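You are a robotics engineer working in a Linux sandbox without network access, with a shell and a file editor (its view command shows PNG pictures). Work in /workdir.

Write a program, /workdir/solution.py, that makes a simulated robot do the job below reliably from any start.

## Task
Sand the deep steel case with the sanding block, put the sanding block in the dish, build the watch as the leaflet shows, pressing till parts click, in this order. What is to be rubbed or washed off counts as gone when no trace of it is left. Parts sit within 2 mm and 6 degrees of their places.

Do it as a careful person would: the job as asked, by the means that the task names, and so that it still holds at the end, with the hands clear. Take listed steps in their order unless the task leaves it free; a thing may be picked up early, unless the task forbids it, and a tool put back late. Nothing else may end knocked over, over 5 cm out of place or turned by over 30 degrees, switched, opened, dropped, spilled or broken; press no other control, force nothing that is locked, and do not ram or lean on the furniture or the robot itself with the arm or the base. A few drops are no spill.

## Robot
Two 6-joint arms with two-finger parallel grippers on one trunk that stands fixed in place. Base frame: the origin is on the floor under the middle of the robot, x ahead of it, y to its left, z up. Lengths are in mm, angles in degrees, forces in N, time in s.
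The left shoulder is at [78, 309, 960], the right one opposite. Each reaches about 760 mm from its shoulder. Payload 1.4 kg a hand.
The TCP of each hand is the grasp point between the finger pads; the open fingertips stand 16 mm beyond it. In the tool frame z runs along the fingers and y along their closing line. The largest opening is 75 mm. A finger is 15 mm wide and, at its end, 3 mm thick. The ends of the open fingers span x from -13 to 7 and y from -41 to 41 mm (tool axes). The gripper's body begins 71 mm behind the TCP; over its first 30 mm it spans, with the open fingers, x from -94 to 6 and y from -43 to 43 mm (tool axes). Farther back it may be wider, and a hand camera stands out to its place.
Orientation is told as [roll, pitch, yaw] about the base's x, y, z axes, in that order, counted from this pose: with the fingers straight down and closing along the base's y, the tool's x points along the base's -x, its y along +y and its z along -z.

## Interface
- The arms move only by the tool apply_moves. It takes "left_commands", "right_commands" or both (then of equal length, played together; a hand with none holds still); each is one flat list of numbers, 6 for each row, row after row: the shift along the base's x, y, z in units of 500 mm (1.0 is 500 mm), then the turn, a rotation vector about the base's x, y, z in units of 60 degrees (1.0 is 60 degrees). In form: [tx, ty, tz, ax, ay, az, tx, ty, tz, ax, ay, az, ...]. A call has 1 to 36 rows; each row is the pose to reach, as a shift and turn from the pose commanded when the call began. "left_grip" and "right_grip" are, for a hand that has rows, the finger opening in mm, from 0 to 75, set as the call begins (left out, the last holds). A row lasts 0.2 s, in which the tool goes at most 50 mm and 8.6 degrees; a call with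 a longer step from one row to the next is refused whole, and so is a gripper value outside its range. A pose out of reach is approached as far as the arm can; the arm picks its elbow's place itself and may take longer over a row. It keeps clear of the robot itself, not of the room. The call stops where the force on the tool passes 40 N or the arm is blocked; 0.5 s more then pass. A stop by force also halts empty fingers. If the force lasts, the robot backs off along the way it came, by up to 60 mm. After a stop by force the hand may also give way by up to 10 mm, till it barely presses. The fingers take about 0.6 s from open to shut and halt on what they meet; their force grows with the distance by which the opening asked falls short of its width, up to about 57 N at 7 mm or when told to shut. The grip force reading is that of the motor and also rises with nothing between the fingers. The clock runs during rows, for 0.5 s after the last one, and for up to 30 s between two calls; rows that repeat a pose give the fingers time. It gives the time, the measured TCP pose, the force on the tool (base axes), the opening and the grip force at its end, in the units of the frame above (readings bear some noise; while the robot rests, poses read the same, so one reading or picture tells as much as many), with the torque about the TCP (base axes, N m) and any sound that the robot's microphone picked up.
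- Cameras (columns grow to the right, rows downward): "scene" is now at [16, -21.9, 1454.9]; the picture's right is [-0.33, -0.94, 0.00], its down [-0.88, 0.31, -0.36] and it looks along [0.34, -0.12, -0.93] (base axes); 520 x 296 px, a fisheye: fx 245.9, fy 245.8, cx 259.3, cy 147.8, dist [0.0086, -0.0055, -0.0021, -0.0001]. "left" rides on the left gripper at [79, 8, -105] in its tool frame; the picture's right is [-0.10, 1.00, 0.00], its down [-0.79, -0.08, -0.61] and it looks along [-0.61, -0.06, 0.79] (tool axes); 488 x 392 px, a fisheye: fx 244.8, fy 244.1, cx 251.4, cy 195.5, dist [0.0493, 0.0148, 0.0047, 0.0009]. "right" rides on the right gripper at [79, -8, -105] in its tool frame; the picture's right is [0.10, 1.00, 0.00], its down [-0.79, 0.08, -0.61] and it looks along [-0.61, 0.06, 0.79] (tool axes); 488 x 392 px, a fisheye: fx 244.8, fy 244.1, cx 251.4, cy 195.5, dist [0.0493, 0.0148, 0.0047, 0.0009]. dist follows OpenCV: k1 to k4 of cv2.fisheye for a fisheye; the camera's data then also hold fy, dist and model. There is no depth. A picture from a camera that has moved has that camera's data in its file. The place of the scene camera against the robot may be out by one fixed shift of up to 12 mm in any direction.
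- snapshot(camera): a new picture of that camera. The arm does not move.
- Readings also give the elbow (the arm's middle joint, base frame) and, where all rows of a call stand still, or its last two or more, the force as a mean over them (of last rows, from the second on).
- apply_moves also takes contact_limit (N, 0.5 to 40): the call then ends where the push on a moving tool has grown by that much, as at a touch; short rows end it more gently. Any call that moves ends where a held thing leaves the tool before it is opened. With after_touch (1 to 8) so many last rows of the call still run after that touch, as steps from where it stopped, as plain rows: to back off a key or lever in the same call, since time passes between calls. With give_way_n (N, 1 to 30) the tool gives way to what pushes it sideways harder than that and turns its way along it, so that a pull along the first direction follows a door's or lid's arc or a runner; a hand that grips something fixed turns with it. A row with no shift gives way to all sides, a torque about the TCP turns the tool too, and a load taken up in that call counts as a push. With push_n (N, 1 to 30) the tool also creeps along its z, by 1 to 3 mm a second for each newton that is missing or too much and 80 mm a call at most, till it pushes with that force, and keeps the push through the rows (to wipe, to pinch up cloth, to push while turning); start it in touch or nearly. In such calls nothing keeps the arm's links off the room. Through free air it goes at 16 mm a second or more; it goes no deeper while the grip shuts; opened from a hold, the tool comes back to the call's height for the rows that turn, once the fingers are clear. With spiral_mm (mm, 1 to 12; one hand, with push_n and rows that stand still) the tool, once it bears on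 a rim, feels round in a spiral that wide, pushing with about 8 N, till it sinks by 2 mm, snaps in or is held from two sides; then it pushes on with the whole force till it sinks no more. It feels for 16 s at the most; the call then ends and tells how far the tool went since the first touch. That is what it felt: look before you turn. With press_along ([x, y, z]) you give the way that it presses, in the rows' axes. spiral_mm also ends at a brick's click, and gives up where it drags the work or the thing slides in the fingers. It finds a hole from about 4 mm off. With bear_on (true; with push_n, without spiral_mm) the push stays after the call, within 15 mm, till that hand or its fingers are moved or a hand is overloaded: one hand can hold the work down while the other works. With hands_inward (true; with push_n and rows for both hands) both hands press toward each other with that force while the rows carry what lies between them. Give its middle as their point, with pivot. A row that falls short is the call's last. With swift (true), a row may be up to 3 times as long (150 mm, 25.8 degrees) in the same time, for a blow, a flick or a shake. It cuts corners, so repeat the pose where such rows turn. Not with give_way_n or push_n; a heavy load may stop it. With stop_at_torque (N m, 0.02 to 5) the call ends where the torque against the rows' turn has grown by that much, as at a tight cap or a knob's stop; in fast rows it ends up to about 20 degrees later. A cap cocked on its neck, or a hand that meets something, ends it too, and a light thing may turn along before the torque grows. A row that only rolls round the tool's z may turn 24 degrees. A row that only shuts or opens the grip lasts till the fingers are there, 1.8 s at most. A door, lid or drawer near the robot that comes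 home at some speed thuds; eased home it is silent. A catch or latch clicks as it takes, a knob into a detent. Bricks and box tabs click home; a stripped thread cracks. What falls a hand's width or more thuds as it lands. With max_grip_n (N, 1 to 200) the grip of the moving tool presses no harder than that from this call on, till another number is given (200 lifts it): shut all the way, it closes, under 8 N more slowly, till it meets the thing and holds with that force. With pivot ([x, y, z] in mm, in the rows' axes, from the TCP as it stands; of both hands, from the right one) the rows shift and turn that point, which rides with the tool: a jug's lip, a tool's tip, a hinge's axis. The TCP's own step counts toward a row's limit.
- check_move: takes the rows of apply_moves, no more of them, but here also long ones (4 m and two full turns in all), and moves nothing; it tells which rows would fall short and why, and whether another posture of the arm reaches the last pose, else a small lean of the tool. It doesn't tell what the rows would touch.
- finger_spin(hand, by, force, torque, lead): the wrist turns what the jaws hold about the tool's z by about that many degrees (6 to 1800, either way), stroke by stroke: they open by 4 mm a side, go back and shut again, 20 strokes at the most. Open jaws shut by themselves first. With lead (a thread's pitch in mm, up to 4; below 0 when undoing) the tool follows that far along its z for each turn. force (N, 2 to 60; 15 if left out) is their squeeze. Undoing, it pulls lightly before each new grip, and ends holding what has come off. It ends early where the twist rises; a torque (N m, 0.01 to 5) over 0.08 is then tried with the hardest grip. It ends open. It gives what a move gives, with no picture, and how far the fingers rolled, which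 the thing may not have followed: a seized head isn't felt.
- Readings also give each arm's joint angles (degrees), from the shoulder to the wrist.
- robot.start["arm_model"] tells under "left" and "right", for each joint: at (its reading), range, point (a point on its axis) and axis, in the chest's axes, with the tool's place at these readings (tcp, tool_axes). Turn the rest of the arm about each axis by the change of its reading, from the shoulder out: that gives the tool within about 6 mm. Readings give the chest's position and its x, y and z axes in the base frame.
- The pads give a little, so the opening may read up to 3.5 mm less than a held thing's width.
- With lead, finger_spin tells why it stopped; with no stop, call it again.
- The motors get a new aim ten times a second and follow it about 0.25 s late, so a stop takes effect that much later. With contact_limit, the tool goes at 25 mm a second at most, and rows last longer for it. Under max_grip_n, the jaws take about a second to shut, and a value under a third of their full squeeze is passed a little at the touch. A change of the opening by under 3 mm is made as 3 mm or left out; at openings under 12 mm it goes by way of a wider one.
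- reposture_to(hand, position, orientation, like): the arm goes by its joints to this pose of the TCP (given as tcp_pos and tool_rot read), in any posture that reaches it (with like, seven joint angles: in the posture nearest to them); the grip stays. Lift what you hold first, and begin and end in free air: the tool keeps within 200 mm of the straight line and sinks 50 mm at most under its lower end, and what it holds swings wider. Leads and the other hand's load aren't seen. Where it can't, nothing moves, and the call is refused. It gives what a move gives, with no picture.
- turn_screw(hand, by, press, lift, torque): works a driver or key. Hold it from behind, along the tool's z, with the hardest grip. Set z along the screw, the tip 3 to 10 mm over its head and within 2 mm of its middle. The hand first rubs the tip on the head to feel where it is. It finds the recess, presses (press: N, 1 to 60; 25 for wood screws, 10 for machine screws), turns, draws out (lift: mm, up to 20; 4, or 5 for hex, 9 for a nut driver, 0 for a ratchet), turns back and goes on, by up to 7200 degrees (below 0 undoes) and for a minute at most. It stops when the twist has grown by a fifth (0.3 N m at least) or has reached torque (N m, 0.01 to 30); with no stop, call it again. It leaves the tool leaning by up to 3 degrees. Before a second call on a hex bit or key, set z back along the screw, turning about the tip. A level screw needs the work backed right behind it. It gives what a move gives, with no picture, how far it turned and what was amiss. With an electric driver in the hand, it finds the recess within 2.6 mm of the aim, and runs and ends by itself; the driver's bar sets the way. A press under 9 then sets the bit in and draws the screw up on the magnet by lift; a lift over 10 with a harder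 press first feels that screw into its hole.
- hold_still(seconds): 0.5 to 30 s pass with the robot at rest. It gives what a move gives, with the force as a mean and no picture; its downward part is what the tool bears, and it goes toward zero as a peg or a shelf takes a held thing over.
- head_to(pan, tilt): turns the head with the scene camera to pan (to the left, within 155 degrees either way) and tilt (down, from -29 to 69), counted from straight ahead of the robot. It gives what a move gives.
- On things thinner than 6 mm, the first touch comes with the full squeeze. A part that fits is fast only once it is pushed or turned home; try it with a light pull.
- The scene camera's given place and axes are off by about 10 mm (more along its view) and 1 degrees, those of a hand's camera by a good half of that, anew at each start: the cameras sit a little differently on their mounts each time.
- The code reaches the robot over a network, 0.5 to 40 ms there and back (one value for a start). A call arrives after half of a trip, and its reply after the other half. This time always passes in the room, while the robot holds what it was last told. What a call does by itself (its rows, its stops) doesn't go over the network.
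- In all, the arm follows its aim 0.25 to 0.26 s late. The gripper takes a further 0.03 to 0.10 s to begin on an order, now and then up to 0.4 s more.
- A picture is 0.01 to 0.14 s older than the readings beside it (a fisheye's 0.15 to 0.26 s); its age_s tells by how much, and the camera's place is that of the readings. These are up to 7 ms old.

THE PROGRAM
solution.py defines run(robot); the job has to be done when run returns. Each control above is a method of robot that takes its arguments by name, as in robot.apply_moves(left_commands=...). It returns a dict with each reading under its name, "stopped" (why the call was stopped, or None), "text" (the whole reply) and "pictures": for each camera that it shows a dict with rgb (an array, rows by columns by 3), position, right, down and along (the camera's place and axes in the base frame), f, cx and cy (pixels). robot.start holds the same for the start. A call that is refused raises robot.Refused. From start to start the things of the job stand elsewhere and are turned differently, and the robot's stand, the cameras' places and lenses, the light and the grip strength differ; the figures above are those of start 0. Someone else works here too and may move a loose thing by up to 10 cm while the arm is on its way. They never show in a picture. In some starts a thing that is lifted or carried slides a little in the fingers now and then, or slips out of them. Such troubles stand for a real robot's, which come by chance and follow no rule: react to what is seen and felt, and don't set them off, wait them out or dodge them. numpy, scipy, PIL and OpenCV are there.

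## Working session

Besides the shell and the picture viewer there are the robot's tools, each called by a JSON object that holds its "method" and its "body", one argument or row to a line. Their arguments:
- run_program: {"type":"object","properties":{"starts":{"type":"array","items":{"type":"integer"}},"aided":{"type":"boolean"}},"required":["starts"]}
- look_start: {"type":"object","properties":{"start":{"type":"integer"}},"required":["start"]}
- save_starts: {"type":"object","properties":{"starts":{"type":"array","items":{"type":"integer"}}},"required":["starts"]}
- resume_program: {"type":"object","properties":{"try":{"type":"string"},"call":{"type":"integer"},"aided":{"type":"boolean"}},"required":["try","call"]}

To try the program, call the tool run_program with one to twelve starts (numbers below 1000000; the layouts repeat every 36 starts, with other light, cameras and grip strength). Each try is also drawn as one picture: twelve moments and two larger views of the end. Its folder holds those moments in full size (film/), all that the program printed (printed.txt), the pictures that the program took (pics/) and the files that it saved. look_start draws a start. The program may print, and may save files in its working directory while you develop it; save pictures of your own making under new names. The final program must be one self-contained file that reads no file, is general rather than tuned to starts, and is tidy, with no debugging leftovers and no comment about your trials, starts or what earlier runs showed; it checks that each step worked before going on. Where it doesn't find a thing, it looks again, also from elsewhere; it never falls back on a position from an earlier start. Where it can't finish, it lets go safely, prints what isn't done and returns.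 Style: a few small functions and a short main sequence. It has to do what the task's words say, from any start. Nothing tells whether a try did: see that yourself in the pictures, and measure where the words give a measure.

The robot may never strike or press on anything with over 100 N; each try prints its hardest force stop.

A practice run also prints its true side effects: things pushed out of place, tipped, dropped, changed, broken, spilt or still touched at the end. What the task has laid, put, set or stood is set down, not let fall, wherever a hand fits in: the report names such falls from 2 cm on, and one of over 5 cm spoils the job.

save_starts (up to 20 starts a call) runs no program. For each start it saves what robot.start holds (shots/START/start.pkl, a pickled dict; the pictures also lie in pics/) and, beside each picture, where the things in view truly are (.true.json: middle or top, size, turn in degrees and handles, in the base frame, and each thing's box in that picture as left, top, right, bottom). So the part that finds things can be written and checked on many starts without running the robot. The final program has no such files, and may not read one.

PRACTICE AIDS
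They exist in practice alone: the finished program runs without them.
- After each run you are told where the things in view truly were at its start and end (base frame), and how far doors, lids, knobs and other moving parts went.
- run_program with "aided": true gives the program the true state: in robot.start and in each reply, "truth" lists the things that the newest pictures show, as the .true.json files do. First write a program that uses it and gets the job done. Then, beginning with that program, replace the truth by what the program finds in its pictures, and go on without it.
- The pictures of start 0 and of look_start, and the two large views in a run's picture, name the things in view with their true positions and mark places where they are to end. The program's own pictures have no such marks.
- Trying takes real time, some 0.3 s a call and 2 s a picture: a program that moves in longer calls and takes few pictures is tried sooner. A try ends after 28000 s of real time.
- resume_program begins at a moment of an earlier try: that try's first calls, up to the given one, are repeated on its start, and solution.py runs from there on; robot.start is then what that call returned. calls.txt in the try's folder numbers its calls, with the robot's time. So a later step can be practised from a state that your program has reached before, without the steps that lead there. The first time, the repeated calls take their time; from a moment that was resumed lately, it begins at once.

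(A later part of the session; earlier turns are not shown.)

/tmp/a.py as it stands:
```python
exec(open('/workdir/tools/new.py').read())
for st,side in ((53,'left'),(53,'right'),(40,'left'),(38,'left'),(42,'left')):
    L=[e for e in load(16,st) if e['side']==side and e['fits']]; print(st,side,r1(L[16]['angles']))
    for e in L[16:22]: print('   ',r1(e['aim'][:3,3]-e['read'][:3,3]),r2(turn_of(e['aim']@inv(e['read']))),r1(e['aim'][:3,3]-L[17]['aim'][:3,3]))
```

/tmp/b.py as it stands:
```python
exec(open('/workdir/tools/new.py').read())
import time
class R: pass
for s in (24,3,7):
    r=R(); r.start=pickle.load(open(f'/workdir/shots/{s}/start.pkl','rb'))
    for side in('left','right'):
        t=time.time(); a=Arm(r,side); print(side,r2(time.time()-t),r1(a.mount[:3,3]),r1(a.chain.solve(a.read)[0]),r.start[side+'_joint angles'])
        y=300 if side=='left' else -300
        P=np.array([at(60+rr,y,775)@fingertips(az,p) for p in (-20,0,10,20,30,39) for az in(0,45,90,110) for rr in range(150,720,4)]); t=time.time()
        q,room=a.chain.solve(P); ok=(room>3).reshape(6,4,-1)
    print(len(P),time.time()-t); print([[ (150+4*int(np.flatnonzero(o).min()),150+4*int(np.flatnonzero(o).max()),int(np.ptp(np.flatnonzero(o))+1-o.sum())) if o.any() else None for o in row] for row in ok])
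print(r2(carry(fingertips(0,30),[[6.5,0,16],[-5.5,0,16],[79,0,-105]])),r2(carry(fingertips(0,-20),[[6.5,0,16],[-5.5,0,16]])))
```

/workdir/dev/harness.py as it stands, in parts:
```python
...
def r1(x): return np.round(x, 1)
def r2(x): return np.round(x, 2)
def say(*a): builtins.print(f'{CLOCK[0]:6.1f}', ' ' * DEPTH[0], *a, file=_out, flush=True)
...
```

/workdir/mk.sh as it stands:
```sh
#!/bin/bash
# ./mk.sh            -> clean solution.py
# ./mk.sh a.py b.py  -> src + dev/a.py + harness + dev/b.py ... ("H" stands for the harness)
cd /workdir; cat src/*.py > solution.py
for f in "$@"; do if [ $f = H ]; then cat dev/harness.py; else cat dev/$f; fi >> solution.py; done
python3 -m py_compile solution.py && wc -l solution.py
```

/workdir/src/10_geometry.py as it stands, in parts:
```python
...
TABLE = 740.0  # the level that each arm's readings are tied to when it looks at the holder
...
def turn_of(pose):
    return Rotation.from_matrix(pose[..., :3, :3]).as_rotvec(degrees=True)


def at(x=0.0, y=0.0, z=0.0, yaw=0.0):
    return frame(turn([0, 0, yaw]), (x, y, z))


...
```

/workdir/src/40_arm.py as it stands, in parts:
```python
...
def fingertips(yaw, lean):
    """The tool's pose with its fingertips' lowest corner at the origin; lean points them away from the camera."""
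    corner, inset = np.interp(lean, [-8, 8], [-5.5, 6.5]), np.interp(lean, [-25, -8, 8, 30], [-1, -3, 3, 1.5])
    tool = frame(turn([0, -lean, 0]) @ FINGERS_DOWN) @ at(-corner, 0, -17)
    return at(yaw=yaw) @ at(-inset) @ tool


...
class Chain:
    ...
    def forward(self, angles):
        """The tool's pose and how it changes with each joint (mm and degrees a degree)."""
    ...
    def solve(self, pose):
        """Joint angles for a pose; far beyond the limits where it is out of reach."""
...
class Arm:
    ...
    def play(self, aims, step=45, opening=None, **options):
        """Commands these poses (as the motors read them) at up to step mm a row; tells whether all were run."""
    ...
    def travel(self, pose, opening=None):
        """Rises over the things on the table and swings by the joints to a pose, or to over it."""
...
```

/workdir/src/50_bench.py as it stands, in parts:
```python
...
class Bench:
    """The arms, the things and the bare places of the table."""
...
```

```bash
cd /workdir; cat > dev/x3.py <<'E'
def run(robot):
    b=Bench(robot); arm=b.arms[0]
    pose=at(470,60,TABLE+70)@fingertips(-20,14)
    arm.travel(pose); q0=arm.chain.solve(arm.aim); d=np.array([1,1,1,-1,1,1.]); F=lambda s:arm.chain.forward(q0+s*d)[0]
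    def show(tag): say(tag,r1(arm.read[:3,3]-F(0)[:3,3]),'lag',r1(arm.aim[:3,3]-arm.read[:3,3]),r2(turn_of(arm.aim@inv(arm.read))))
    for k in range(4):
        arm.play([F(-2)]*2); arm.play([F(0)]*2,6); show('same')
    for s in (-2.3,-2.6,-1.7,-1.4):
        arm.play([F(s)]*2); arm.play([F(0)]*2,6); show(f'from {s}')
    for k in range(3):
        arm.play([F(-2),F(-2)]+[F(0)]*10,6); show('hold 10')
    for s in (-2.3,-2.6,-1.7,-1.4):
        arm.play([F(s),F(s),F(-.3)]+[F(x) for x in np.linspace(-.3,0,10)]+[F(0)]*2,6); show(f'slow {s}')
    for k in range(1,25):
        arm.play([F(.02*k)]*2); show(f'tiny {k}')
E
./mk.sh x3.py H
```

```text
1599 solution.py
```

{"method": "run_program", "body": {
  "starts": [15],
  "aided": true
}}

```text
start 15: the program ran to its end; ended at 85 s after 48 calls; force stops 0; side effects: none; picture: runs/031_start15/film.png
truly, at the start (base frame, mm): sanding block middle [324.0, -31.0, 751.0], turned 71.0 degrees; deep steel case middle [472.0, 50.0, 768.0], turned -90.0 degrees; dish top [480.0, -175.0, 744.0], turned -90.0 degrees; movement ring middle [485.0, 259.0, 759.0], turned -93.0 degrees; dial movement middle [481.0, 189.0, 760.0], turned -163.0 degrees; domed watch glass middle [429.0, 262.0, 759.0], turned -93.0 degrees; fluted bezel middle [425.0, 192.0, 760.0], turned -93.0 degrees; buckle strap middle [372.0, 36.0, 742.0], turned 164.0 degrees; tail strap middle [373.0, -201.0, 759.0], turned -79.0 degrees; strap rest middle [351.0, -207.0, 748.0], turned -79.0 degrees; watch parts board middle [455.0, 226.0, 749.0], turned -93.0 degrees; dish middle [480.0, -175.0, 747.0], turned -90.0 degrees; watch leaflet middle [642.0, 79.0, 873.0], turned -87.0 degrees; red tin middle [390.0, -395.0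, 752.0], turned -80.0 degrees; strap carton middle [510.0, -400.0, 749.0], turned -6.0 degrees; parcel box left front ear middle [368.0, -492.0, 741.0], turned to -0.0 degrees (shut 90.0, open 0.0)
truly, at the end (base frame, mm): sanding block middle [324.0, -31.0, 751.0], turned 71.0 degrees; deep steel case middle [472.0, 50.0, 768.0], turned -90.0 degrees; dish top [480.0, -175.0, 744.0], turned -90.0 degrees; movement ring middle [485.0, 259.0, 759.0], turned -93.0 degrees; dial movement middle [481.0, 189.0, 760.0], turned -163.0 degrees; domed watch glass middle [429.0, 262.0, 759.0], turned -93.0 degrees; fluted bezel middle [425.0, 192.0, 760.0], turned -93.0 degrees; buckle strap middle [372.0, 36.0, 742.0], turned 164.0 degrees; tail strap middle [373.0, -201.0, 759.0], turned -79.0 degrees; watch leaflet middle [642.0, 79.0, 873.0], turned -87.0 degrees; watch parts board middle [455.0, 226.0, 749.0], turned -93.0 degrees; strap rest middle [351.0, -207.0, 748.0], turned -79.0 degrees; dish middle [480.0, -175.0, 747.0], turned -90.0 degrees; red tin middle [390.0, -395.0, 752.0], turned -80.0 degrees; strap carton middle [510.0, -400.0, 749.0], turned -6.0 degrees; parcel box left front ear middle [368.0, -492.0, 741.0], turned to -0.0 degrees (shut 90.0, open 0.0)
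truly, parts that move: parcel box left front ear turns from 90 (shut) to 0 (open) degrees: -0 at the start, -0 to -0 on the way, -0 at the end
```

```bash
cd /workdir; grep -v '^$' runs/031_start15/log.txt | sed 's/  */ /g; s/\.0 / /g' | cut -c6-200 | head -70
```

```text
same [0.2 0.6 1.7] lag [-0.2 -0.6 -1.7] [0.09 0.18 -0.15]
 same [0.7 0.2 2.8] lag [-0.7 -0.2 -2.8] [0.29 0.43 0.28]
 same [-0.2 -0.3 2.8] lag [0.2 0.3 -2.8] [0.24 0.02 0]
 same [0.2 0.1 3.7] lag [-0.2 -0.1 -3.7] [0.25 0.34 0.08]
rom -2.3 [0.6 0.7 2.4] lag [-0.6 -0.7 -2.4] [0.22 0.25 -0.12]
 from -2.6 [1 -0.3 2.1] lag [-1 0.3 -2.1] [0.52 0.24 0.15]
 from -1.7 [0.6 1 1.5] lag [-0.6 -1 -1.5] [0.18 0.15 -0.12]
 from -1.4 [1.4 0.3 2.4] lag [-1.4 -0.3 -2.4] [0.47 0.37 0.23]
 hold 10 [0.6 0.5 1.8] lag [-0.6 -0.5 -1.8] [0.42 -0.04 -0.05]
 hold 10 [0.4 0.2 2.3] lag [-0.4 -0.2 -2.3] [0.3 -0.1 -0.07]
old 10 [1.7 0.2 1.7] lag [-1.7 -0.2 -1.7] [0.18 0.15 -0.12]
 slow -2.3 [1.9 0.7 2.7] lag [-1.9 -0.7 -2.7] [0.31 0.21 -0.1]
 slow -2.6 [0.7 -0.3 2.3] lag [-0.7 0.3 -2.3] [0.4 0.18 0.03]
 slow -1.7 [0.5 0 2.5] lag [-0.5 -0 -2.5] [0.31 0.21 0]
 slow -1.4 [0.9 0.4 1.6] lag [-0.9 -0.4 -1.6] [0.33 -0.01 0.03]
 tiny 1 [0.8 0.4 1.5] lag [-1 -0.5 -1.7] [0.35 0 0.03]
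 tiny 2 [0.8 0.4 1.5] lag [-1.1 -0.6 -2] [0.38 0.01 0.04]
 tiny 3 [1.1 0.1 1.4] lag [-1.5 -0.3 -2.1] [0.43 0.11 0.04]
 tiny 4 [1.1 0.1 1.4] lag [-1.6 -0.4 -2.4] [0.45 0.12 0.05]
 tiny 5 [0.3 -0.8 1.2] lag [-0.9 0.4 -2.4] [0.48 0.13 0.05]
 tiny 6 [-0.6 0 -0.4] lag [-0.2 -0.4 -1] [0.46 0.05 0.05]
 tiny 7 [-0.6 0 -0.5] lag [-0.3 -0.5 -1.2] [0.45 -0.04 0.06]
 tiny 8 [-0.7 0 -0.5] lag [-0.3 -0.6 -1.4] [0.47 -0.03 0.06]
iny 9 [-0.7 0 -0.5] lag [-0.4 -0.6 -1.7] [0.5 -0.02 0.07]
iny 10 [-0.8 -0.5 -0.5] lag [-0.4 -0.2 -1.9] [0.3 -0.04 0.12]
iny 11 [-0.7 -0.5 -0.4] lag [-0.7 -0.3 -2.3] [0.32 -0.03 0.12]
 tiny 12 [-0.7 -0.8 -0.3] lag [-0.8 -0.1 -2.6] [0.35 -0.02 0.13]
 tiny 13 [-0.7 -0.8 -0.3] lag [-0.9 -0.1 -2.9] [0.37 -0.01 0.13]
 tiny 14 [-0.7 -0.8 -0.4] lag [-1 -0.2 -3] [0.39 -0 0.14]
 tiny 15 [-0.7 -0.8 -0.4] lag [-1.2 -0.3 -3.2] [0.41 0 0.14]
 tiny 16 [-0.6 -1 -0.5] lag [-1.4 -0.1 -3.4] [0.47 0.11 0.15]
 tiny 17 [-0.6 -1 -0.5] lag [-1.5 -0.2 -3.6] [0.49 0.12 0.15]
 tiny 18 [-0.6 -1 -0.5] lag [-1.6 -0.3 -3.9] [0.51 0.12 0.15]
 tiny 19 [-0.6 -1 -0.6] lag [-1.7 -0.3 -4] [0.54 0.13 0.16]
 tiny 20 [-1.3 -1.9 -1.1] lag [-1.2 0.5 -3.8] [0.52 0.05 0.16]
 tiny 21 [-1.4 -2 -1.3] lag [-1.2 0.5 -3.8] [0.55 0.06 0.17]
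 tiny 22 [-1.4 -2 -1.3] lag [-1.3 0.4 -4] [0.57 0.07 0.17]
 tiny 23 [-1.4 -2 -1.3] lag [-1.4 0.4 -4.3] [0.59 0.07 0.17]
 tiny 24 [-1.2 -2.1 -1.7] lag [-1.8 0.4 -4.1] [0.74 0.14 0.2]
 END cpu 0.9977434789999999
```

```bash
cd /workdir && ls && wc -l src/*.py && cat mk.sh
```

```text
__pycache__
dev
lg
mk.sh
pics
rs
runs
shots
solution.py
src
start0
tools
v
   89 src/10_geometry.py
  102 src/20_shapes.py
   91 src/25_things.py
  159 src/30_view.py
  119 src/35_search.py
  238 src/40_arm.py
  146 src/50_bench.py
  102 src/60_plan.py
  183 src/70_handle.py
  189 src/80_job.py
 1418 total
#!/bin/bash
# ./mk.sh            -> clean solution.py
# ./mk.sh a.py b.py  -> src + dev/a.py + harness + dev/b.py ... ("H" stands for the harness)
cd /workdir; cat src/*.py > solution.py
for f in "$@"; do if [ $f = H ]; then cat dev/harness.py; else cat dev/$f; fi >> solution.py; done
python3 -m py_compile solution.py && wc -l solution.py
```

```bash
cd /workdir && cat src/10_geometry.py src/20_shapes.py src/25_things.py
```

```text
"""Sands the watch case, puts the sanding block in the dish and builds the watch."""
from functools import cached_property

import cv2
import numpy as np
from numpy.linalg import inv, norm
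from scipy.ndimage import gaussian_filter1d
from scipy.optimize import linprog
from scipy.signal import fftconvolve
from scipy.spatial.transform import Rotation

# ------------------------------------------------------------------ frames (4x4; mm and degrees)

UP = np.array([0.0, 0.0, 1.0])
FINGERS_DOWN = np.diag([-1.0, 1.0, -1.0])
TABLE = 740.0  # the level that each arm's readings are tied to when it looks at the holder


class Trouble(Exception):
    """A step did not work."""


def frame(rot=np.eye(3), pos=(0, 0, 0)):
    pose = np.eye(4)
    pose[:3, :3], pose[:3, 3] = rot, pos
    return pose


def turn(vector):
    return Rotation.from_rotvec(vector, degrees=True).as_matrix()


def turn_of(pose):
    return Rotation.from_matrix(pose[..., :3, :3]).as_rotvec(degrees=True)


def at(x=0.0, y=0.0, z=0.0, yaw=0.0):
    return frame(turn([0, 0, yaw]), (x, y, z))


def yaw_of(pose):
    """Taken from the y axis, so that a tool's yaw does not depend on its lean."""
    return np.degrees(np.arctan2(-pose[..., 0, 1], pose[..., 1, 1]))


def tilt_of(pose):
    return np.degrees(np.arccos(np.clip(pose[2, 2], -1, 1)))


def levelled(pose, z=None):
    return at(pose[0, 3], pose[1, 3], pose[2, 3] if z is None else z, yaw_of(pose))


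def carry(pose, points):
    return np.asarray(points, float) @ pose[:3, :3].T + pose[:3, 3]


def wrap(angle):
    return (angle + 180) % 360 - 180


def apart(a, b):
    """Distance of two frames, seen from above."""
    return norm(a[:2, 3] - b[:2, 3])


def between(start, end, share):
    return frame(turn(share * turn_of(end @ inv(start))) @ start[:3, :3],
                 start[:3, 3] + share * (end[:3, 3] - start[:3, 3]))


def polar(radius, angle):
    return radius * np.array([np.cos(np.radians(angle)), np.sin(np.radians(angle))])


def rect(x0, x1, y0, y1):
    return np.array([[x0, y0], [x1, y0], [x1, y1], [x0, y1]], float)


def rounded(half_x, half_y, radius, steps=5):
    angles = np.radians([90 * (corner + share) for corner in range(4) for share in np.linspace(0, 1, steps)])
    centres = np.repeat([[1, 1], [-1, 1], [-1, -1], [1, -1]], steps, 0) * [half_x - radius, half_y - radius]
    return centres + radius * np.c_[np.cos(angles), np.sin(angles)]


def disc(radius, x=0.0, y=0.0, sides=48):
    angles = np.arange(sides) * 2 * np.pi / sides
    return [x, y] + radius / np.cos(np.pi / sides) * np.c_[np.cos(angles), np.sin(angles)]


# ------------------------------------------------------------------ shapes

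# How the colour changes from outside an edge to inside it
YELLOW, WOOD, BLUE, WHITE = (.5, .5, -1), (.7, 0, -.7), (-.8, 0, .4), (0, .2, .6)
LIGHT, DARK, PLATE, LEATHER = (.33, .33, .33), (-.33, -.33, -.33), (0, 0, -1), (.7, -1, -.1)
STEEL, LUG, CHINA, GOLD, EITHER = (-.5, -.5, 1), (-.3, -.3, 1), (.7, .2, -.3), (.6, .4, -.2), (0, 0, 0)
VEIL = (130, 135, 130)  # not a change, but the colour that the glass draws its background to


def prism_edges(outline, foot, top, rim=None, crease=None, base=None, gap=2.5):
    """Samples of a prism's top outline, of its top edges seen from the front and of its foot.

    Each row holds a point, its tangent, two normals (the edge shows where just one of them faces
    the camera), the way out and the colour change.
    """
    rows = []
    for start, end in zip(outline, np.roll(outline, -1, 0)):
        along = np.r_[(end - start) / norm(end - start), 0]
        out = np.cross(along, UP)
        count = max(1, round(norm(end - start) / gap))
        for share in (np.arange(count) + .5) / count:
            point = start + share * (end - start)
            kinds = ((top, UP, out, out + UP, rim), (top, UP, -out, out, crease), (foot, out, -UP, out - UP, base))
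            rows += [[*point, z, *along, *one, *other, *way, *colour]
                     for z, one, other, way, colour in kinds if colour]
    return np.reshape(rows, (-1, 18))


def flat_edges(outline, z, colour, gap=2.5):
    """Samples of an outline that is drawn on a level face."""
    return prism_edges(outline, z, z, colour, colour, gap=gap)


def line_edges(start, end, z, colour, half_width=.7):
    """Samples of both sides of a thin line on a level face."""
    side = np.subtract(end, start)[::-1] * [1, -1] * half_width / norm(np.subtract(end, start))
    return flat_edges(np.array([start + side, end + side, end - side, start - side]), z, colour, 2)


class Prism:
    """A convex solid, given by its outline (counterclockwise) and heights, and the edges it shows."""

    def __init__(self, outline, foot, top, *colours, **options):
        self.edges = prism_edges(outline, foot, top, *colours, **options)
        self.corners = np.array([[*point, z] for point in outline for z in (foot, top)])
        out = (np.roll(outline, -1, 0) - outline) @ [[0, -1], [1, 0]]
        out /= norm(out, axis=1)[:, None]
        self.normals = np.vstack([UP, -UP, np.c_[out, np.zeros(len(out))]])
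        self.offsets = np.r_[top, -foot, (out * outline).sum(1)]

    def hides(self, points, eye, grow):
        """Which points have this solid between them and the eye."""
        height = points @ self.normals.T - self.offsets - grow
        rate = (eye - points) @ self.normals.T
        cross = -height / np.where(abs(rate) < 1e-9, 1e-9, rate)
        enter = np.where(rate < 0, cross, 0).max(1, initial=0)
        return enter < np.where(rate >= 0, cross, 1).min(1, initial=1)


def spots(outline, gap=5):
    """Points along an outline."""
    return prism_edges(outline, 0, 0, EITHER, gap=gap)[:, :2]


class Thing:
    """A rigid thing. Its frame lies in its foot; pose is None until it is found.

    It is searched at these yaws by its looks, which are (material, outline) pairs at the given height,
    and by the outlines around it, which are free of the first of those materials.
    """

    def __init__(self, name, solids, marks=(), looks=(), around=(), height=0.0, yaws=(0,), levels=(0,)):
        self.name, self.solids = name, solids
        self.edges = np.vstack([solid.edges for solid in solids] + list(marks))
        self.corners = np.reshape([corner for solid in solids for corner in solid.corners], (-1, 3))
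        self.looks = [(material, spots(outline), True) for material, outline in looks]
        self.looks += [(looks[0][0], spots(outline), False) for outline in around]
        self.height, self.yaws, self.levels = height, yaws, levels
        self.centre = (self.corners.min(0, initial=99) + self.corners.max(0, initial=-99)) / 2
        self.pose = None

    @property
    def middle(self):
        return carry(self.pose, self.centre)

    def covers(self, points):
        """Which points lie in its bounding box or just over it."""
        return (abs(carry(inv(self.pose), points) - self.centre) < np.ptp(self.corners, axis=0) / 2 + (0, 0, 8)).all(1)


class Part(Thing):
    """A thing to be gripped, with this width and force, at one of its grips (frames for the fingertips).

    The fingers may sink so far below a grip. A part of the watch has a seat on the case. It is let go
    by drop above that, and comes down from so far aside (along its x) as it needs to clear the bezel.
    """

    def __init__(self, *shape, width, grips, force=15, sink=0.0, seat=None, drop=0.0, aside=0.0, **search):
        super().__init__(*shape, **search)
        self.width, self.grips, self.force, self.sink = width, grips, force, sink
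        self.seat, self.drop, self.aside = seat, drop, aside


CASE_FOOT = 21.7  # how high the holder bears the case
FLOOR, RIM = 2.8, 11.3  # heights in the case
DISH_FLOOR = 4
HALF_TURN, FULL_TURN = range(0, 180, 6), range(0, 360, 6)


def side_grips(height, places):
    return [at(x, 0, height, yaw) for x in places for yaw in (0, 180)]


def mirrored(half):
    return np.array([(x, -y) for x, y in half] + [(x, y) for x, y in half[::-1] if y], float)


def make_holder():
    """The holder has the case's middle as its origin; x points to the crown and y to twelve o'clock."""
    return Thing("holder", [
        Prism(rect(-32.2, 30.4, -144.1, 104.5), 0, 6.8, PLATE, LIGHT, gap=4),
        Prism(rect(-24.8, 24.8, -22.7, 22.7), 6.8, 21.4, YELLOW, LIGHT, YELLOW),
        Prism(rect(-5.4, 5.4, -138.1, 98.2), 6.8, 21.6, YELLOW, LIGHT),
        *(Prism(disc(2.6, x, y, 8), 21.4, 28.5) for x in (-17.5, 17.5) for y in (-16.5, 16.5))],
        looks=[("yellow", rect(-2, 2, -130, -35)), ("yellow", rect(-2, 2, 35, 90))], around=[rect(-45, 18, -150, 110)],
        height=19, yaws=range(-45, 46, 3))


def make_case():
    ring = disc(1, sides=12)
    wall = [Prism(np.array([18.4 * a, 20.8 * a, 20.8 * b, 18.4 * b]), 0, RIM) for a, b in zip(ring, np.roll(ring, -1, 0))]
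    lugs = [rect(*sorted((10.9 * x, 13.6 * x)), *sorted((17 * y, 29.6 * y))) for x in (1, -1) for y in (1, -1)]
    return Thing("case", [Prism(disc(19, sides=12), 0, FLOOR), *wall, Prism(rect(21, 26.5, -2.5, 2.5), 2, 7),
                          *(Prism(lug, 1, 5.4) for lug in lugs)],
                 [prism_edges(disc(21.4), 2.4, 9.3, None, None, STEEL), *(flat_edges(lug, 5.4, LUG, 1.3) for lug in lugs)])


def make_trays():
    board = Thing("parts board", [Prism(rect(-67.6, 67.6, -60, 60), 0, 7.6, WOOD, LIGHT, gap=3),
                                  *(Prism(disc(14, x, y, 16), 7.6, 17) for x in (-35, 35) for y in (-28, 28))],
                  looks=[("wood", rect(-62, 62, -54, 54))], around=[rect(-76, 76, -69, 69)], height=7, yaws=HALF_TURN)
    rest = Thing("strap rest", [Prism(rect(-59.7, 59.7, -44.7, 44.7), 0, 8.5, WOOD, LIGHT, gap=3),
                                *(Prism(rect(x - 3, x + 3, -38, 38), 8.5, 17) for x in (-34, 0, 34))],
                 looks=[("wood", rect(-54, 54, -39, 39))], around=[rect(-68, 68, -54, 54)], height=8, yaws=HALF_TURN)
    walls = [rect(-45, 45, y, y + 4) for y in (-40, 36)] + [rect(x, x + 4, -40, 40) for x in (-45, 41)]
    dish = Thing("dish", [Prism(rounded(44, 39, 17), 0, DISH_FLOOR), *(Prism(wall, DISH_FLOOR, 14) for wall in walls)],
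                 [prism_edges(rounded(44.8, 39.4, 17), 0, 15.4, CHINA)],
                 [("white", rounded(39, 34, 14))], [rounded(56, 51, 24)], 13, HALF_TURN)
    return board, rest, dish


def make_block():
    return Part("sanding block", [Prism(rect(-21.3, 21.3, -12.3, 12.3), 0, 22, PLATE)],
                [flat_edges(rect(-17.3, 17.3, -6.8, 6.8), 22, YELLOW, 1.5)],
                [("yellow", rect(-14, 14, -4, 4)), ("dark", rect(-20, 20, -11, 11))], [rect(-23, 23, -13, 13)],
                22, HALF_TURN, width=24.5, grips=side_grips(6, [0]), force=200)


def make_round_parts():
    def part(name, solids, marks, looks, height, width, grip, seat, drop=0.0):
        return Part(name, solids, marks, *looks, height=height, levels=(0, 17), width=width,
                    grips=[at(z=grip, yaw=yaw) for yaw in range(0, 360, 15)], seat=at(z=seat), drop=drop)

    hands = [line_edges(polar(3, angle), polar(length, angle), 6.8, LIGHT, 1) for length, angle in ((14, 30), (9.5, 145))]
    numerals = [line_edges(middle - (0, 1.9), middle + (0, 1.9), 6.35, LIGHT, 1.2)
                for middle in (polar(12.8, 90 - 30 * hour) for hour in (1, 3, 4, 5, 6, 7, 8, 9))]
    face = [("blue", disc(16, sides=16))], [disc(23.5, sides=16)]
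    return (part("movement ring", [Prism(disc(18.7), 0, 4.1, WHITE, WHITE)],
                 [flat_edges(disc(14.35)[::-1], 4.1, WHITE)], [], 4, 36.5, .8, FLOOR, 9.5),
            part("dial", [Prism(disc(18.05), 5.2, 6.35, BLUE, BLUE), Prism(disc(13, sides=16), 0, 5.2)],
                 hands + numerals, face, 6, 36, 2.8, FLOOR, 7.2),
            part("glass", [Prism(disc(20.35), 1.4, 3.7, VEIL, None, VEIL)], [], [], 3, 39, .8, RIM),
            part("bezel", [Prism(disc(22.7), 0, 6.3, EITHER)],
                 [flat_edges(disc(18.75)[::-1], 6.8, GOLD)], [], 6, 45.5, 2.2, RIM - .5))


def make_straps():
    """A strap has the end that goes between the lugs as its origin, and x along it."""
    def strap(name, half, seam, marks, places, side):
        length = half[-1][0]
        stitches = [line_edges((6, 8.8 * y), (seam[0], seam[1] * y), 3.8, LIGHT) for y in (1, -1)]
        looks = [("leather", rect(x - 12, x + 12, -4, 4)) for x in (length / 2, 16, length - 18)]
        around = [rect(-7, length + 7, -16, 16), rect(-12, -6, -6, 6), rect(length + 6, length + 12, -6, 6)]
        return Part(name, [Prism(mirrored(half), 0, 3.8, LEATHER, None, LEATHER, gap=2)], stitches + marks, looks, around, 3,
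                    FULL_TURN, (0, 17), width=20, grips=side_grips(1.5, places), force=9, sink=6,
                    seat=at(0, 24 * side, 0, 90 * side), drop=5.5, aside=7)

    buckle = [line_edges(start, end, 3.2, EITHER) for start, end in
              (((72, 11), (84, 11)), ((72, -11), (84, -11)), ((73, 0), (83, 0)), ((84.2, -11), (84.2, 11)))]
    tail = [(0, 10.75), (100.4, 10.25), (106.7, 7.9), (111.4, 5.1), (114, 0)]
    return (strap("buckle strap", [(0, 10.8), (72.2, 10.1)], (56, 8.3), buckle, [22, 30, 38, 46], 1),
            strap("tail strap", tail, (100, 8.15), [], [30, 42, 54, 66, 80], -1))
```

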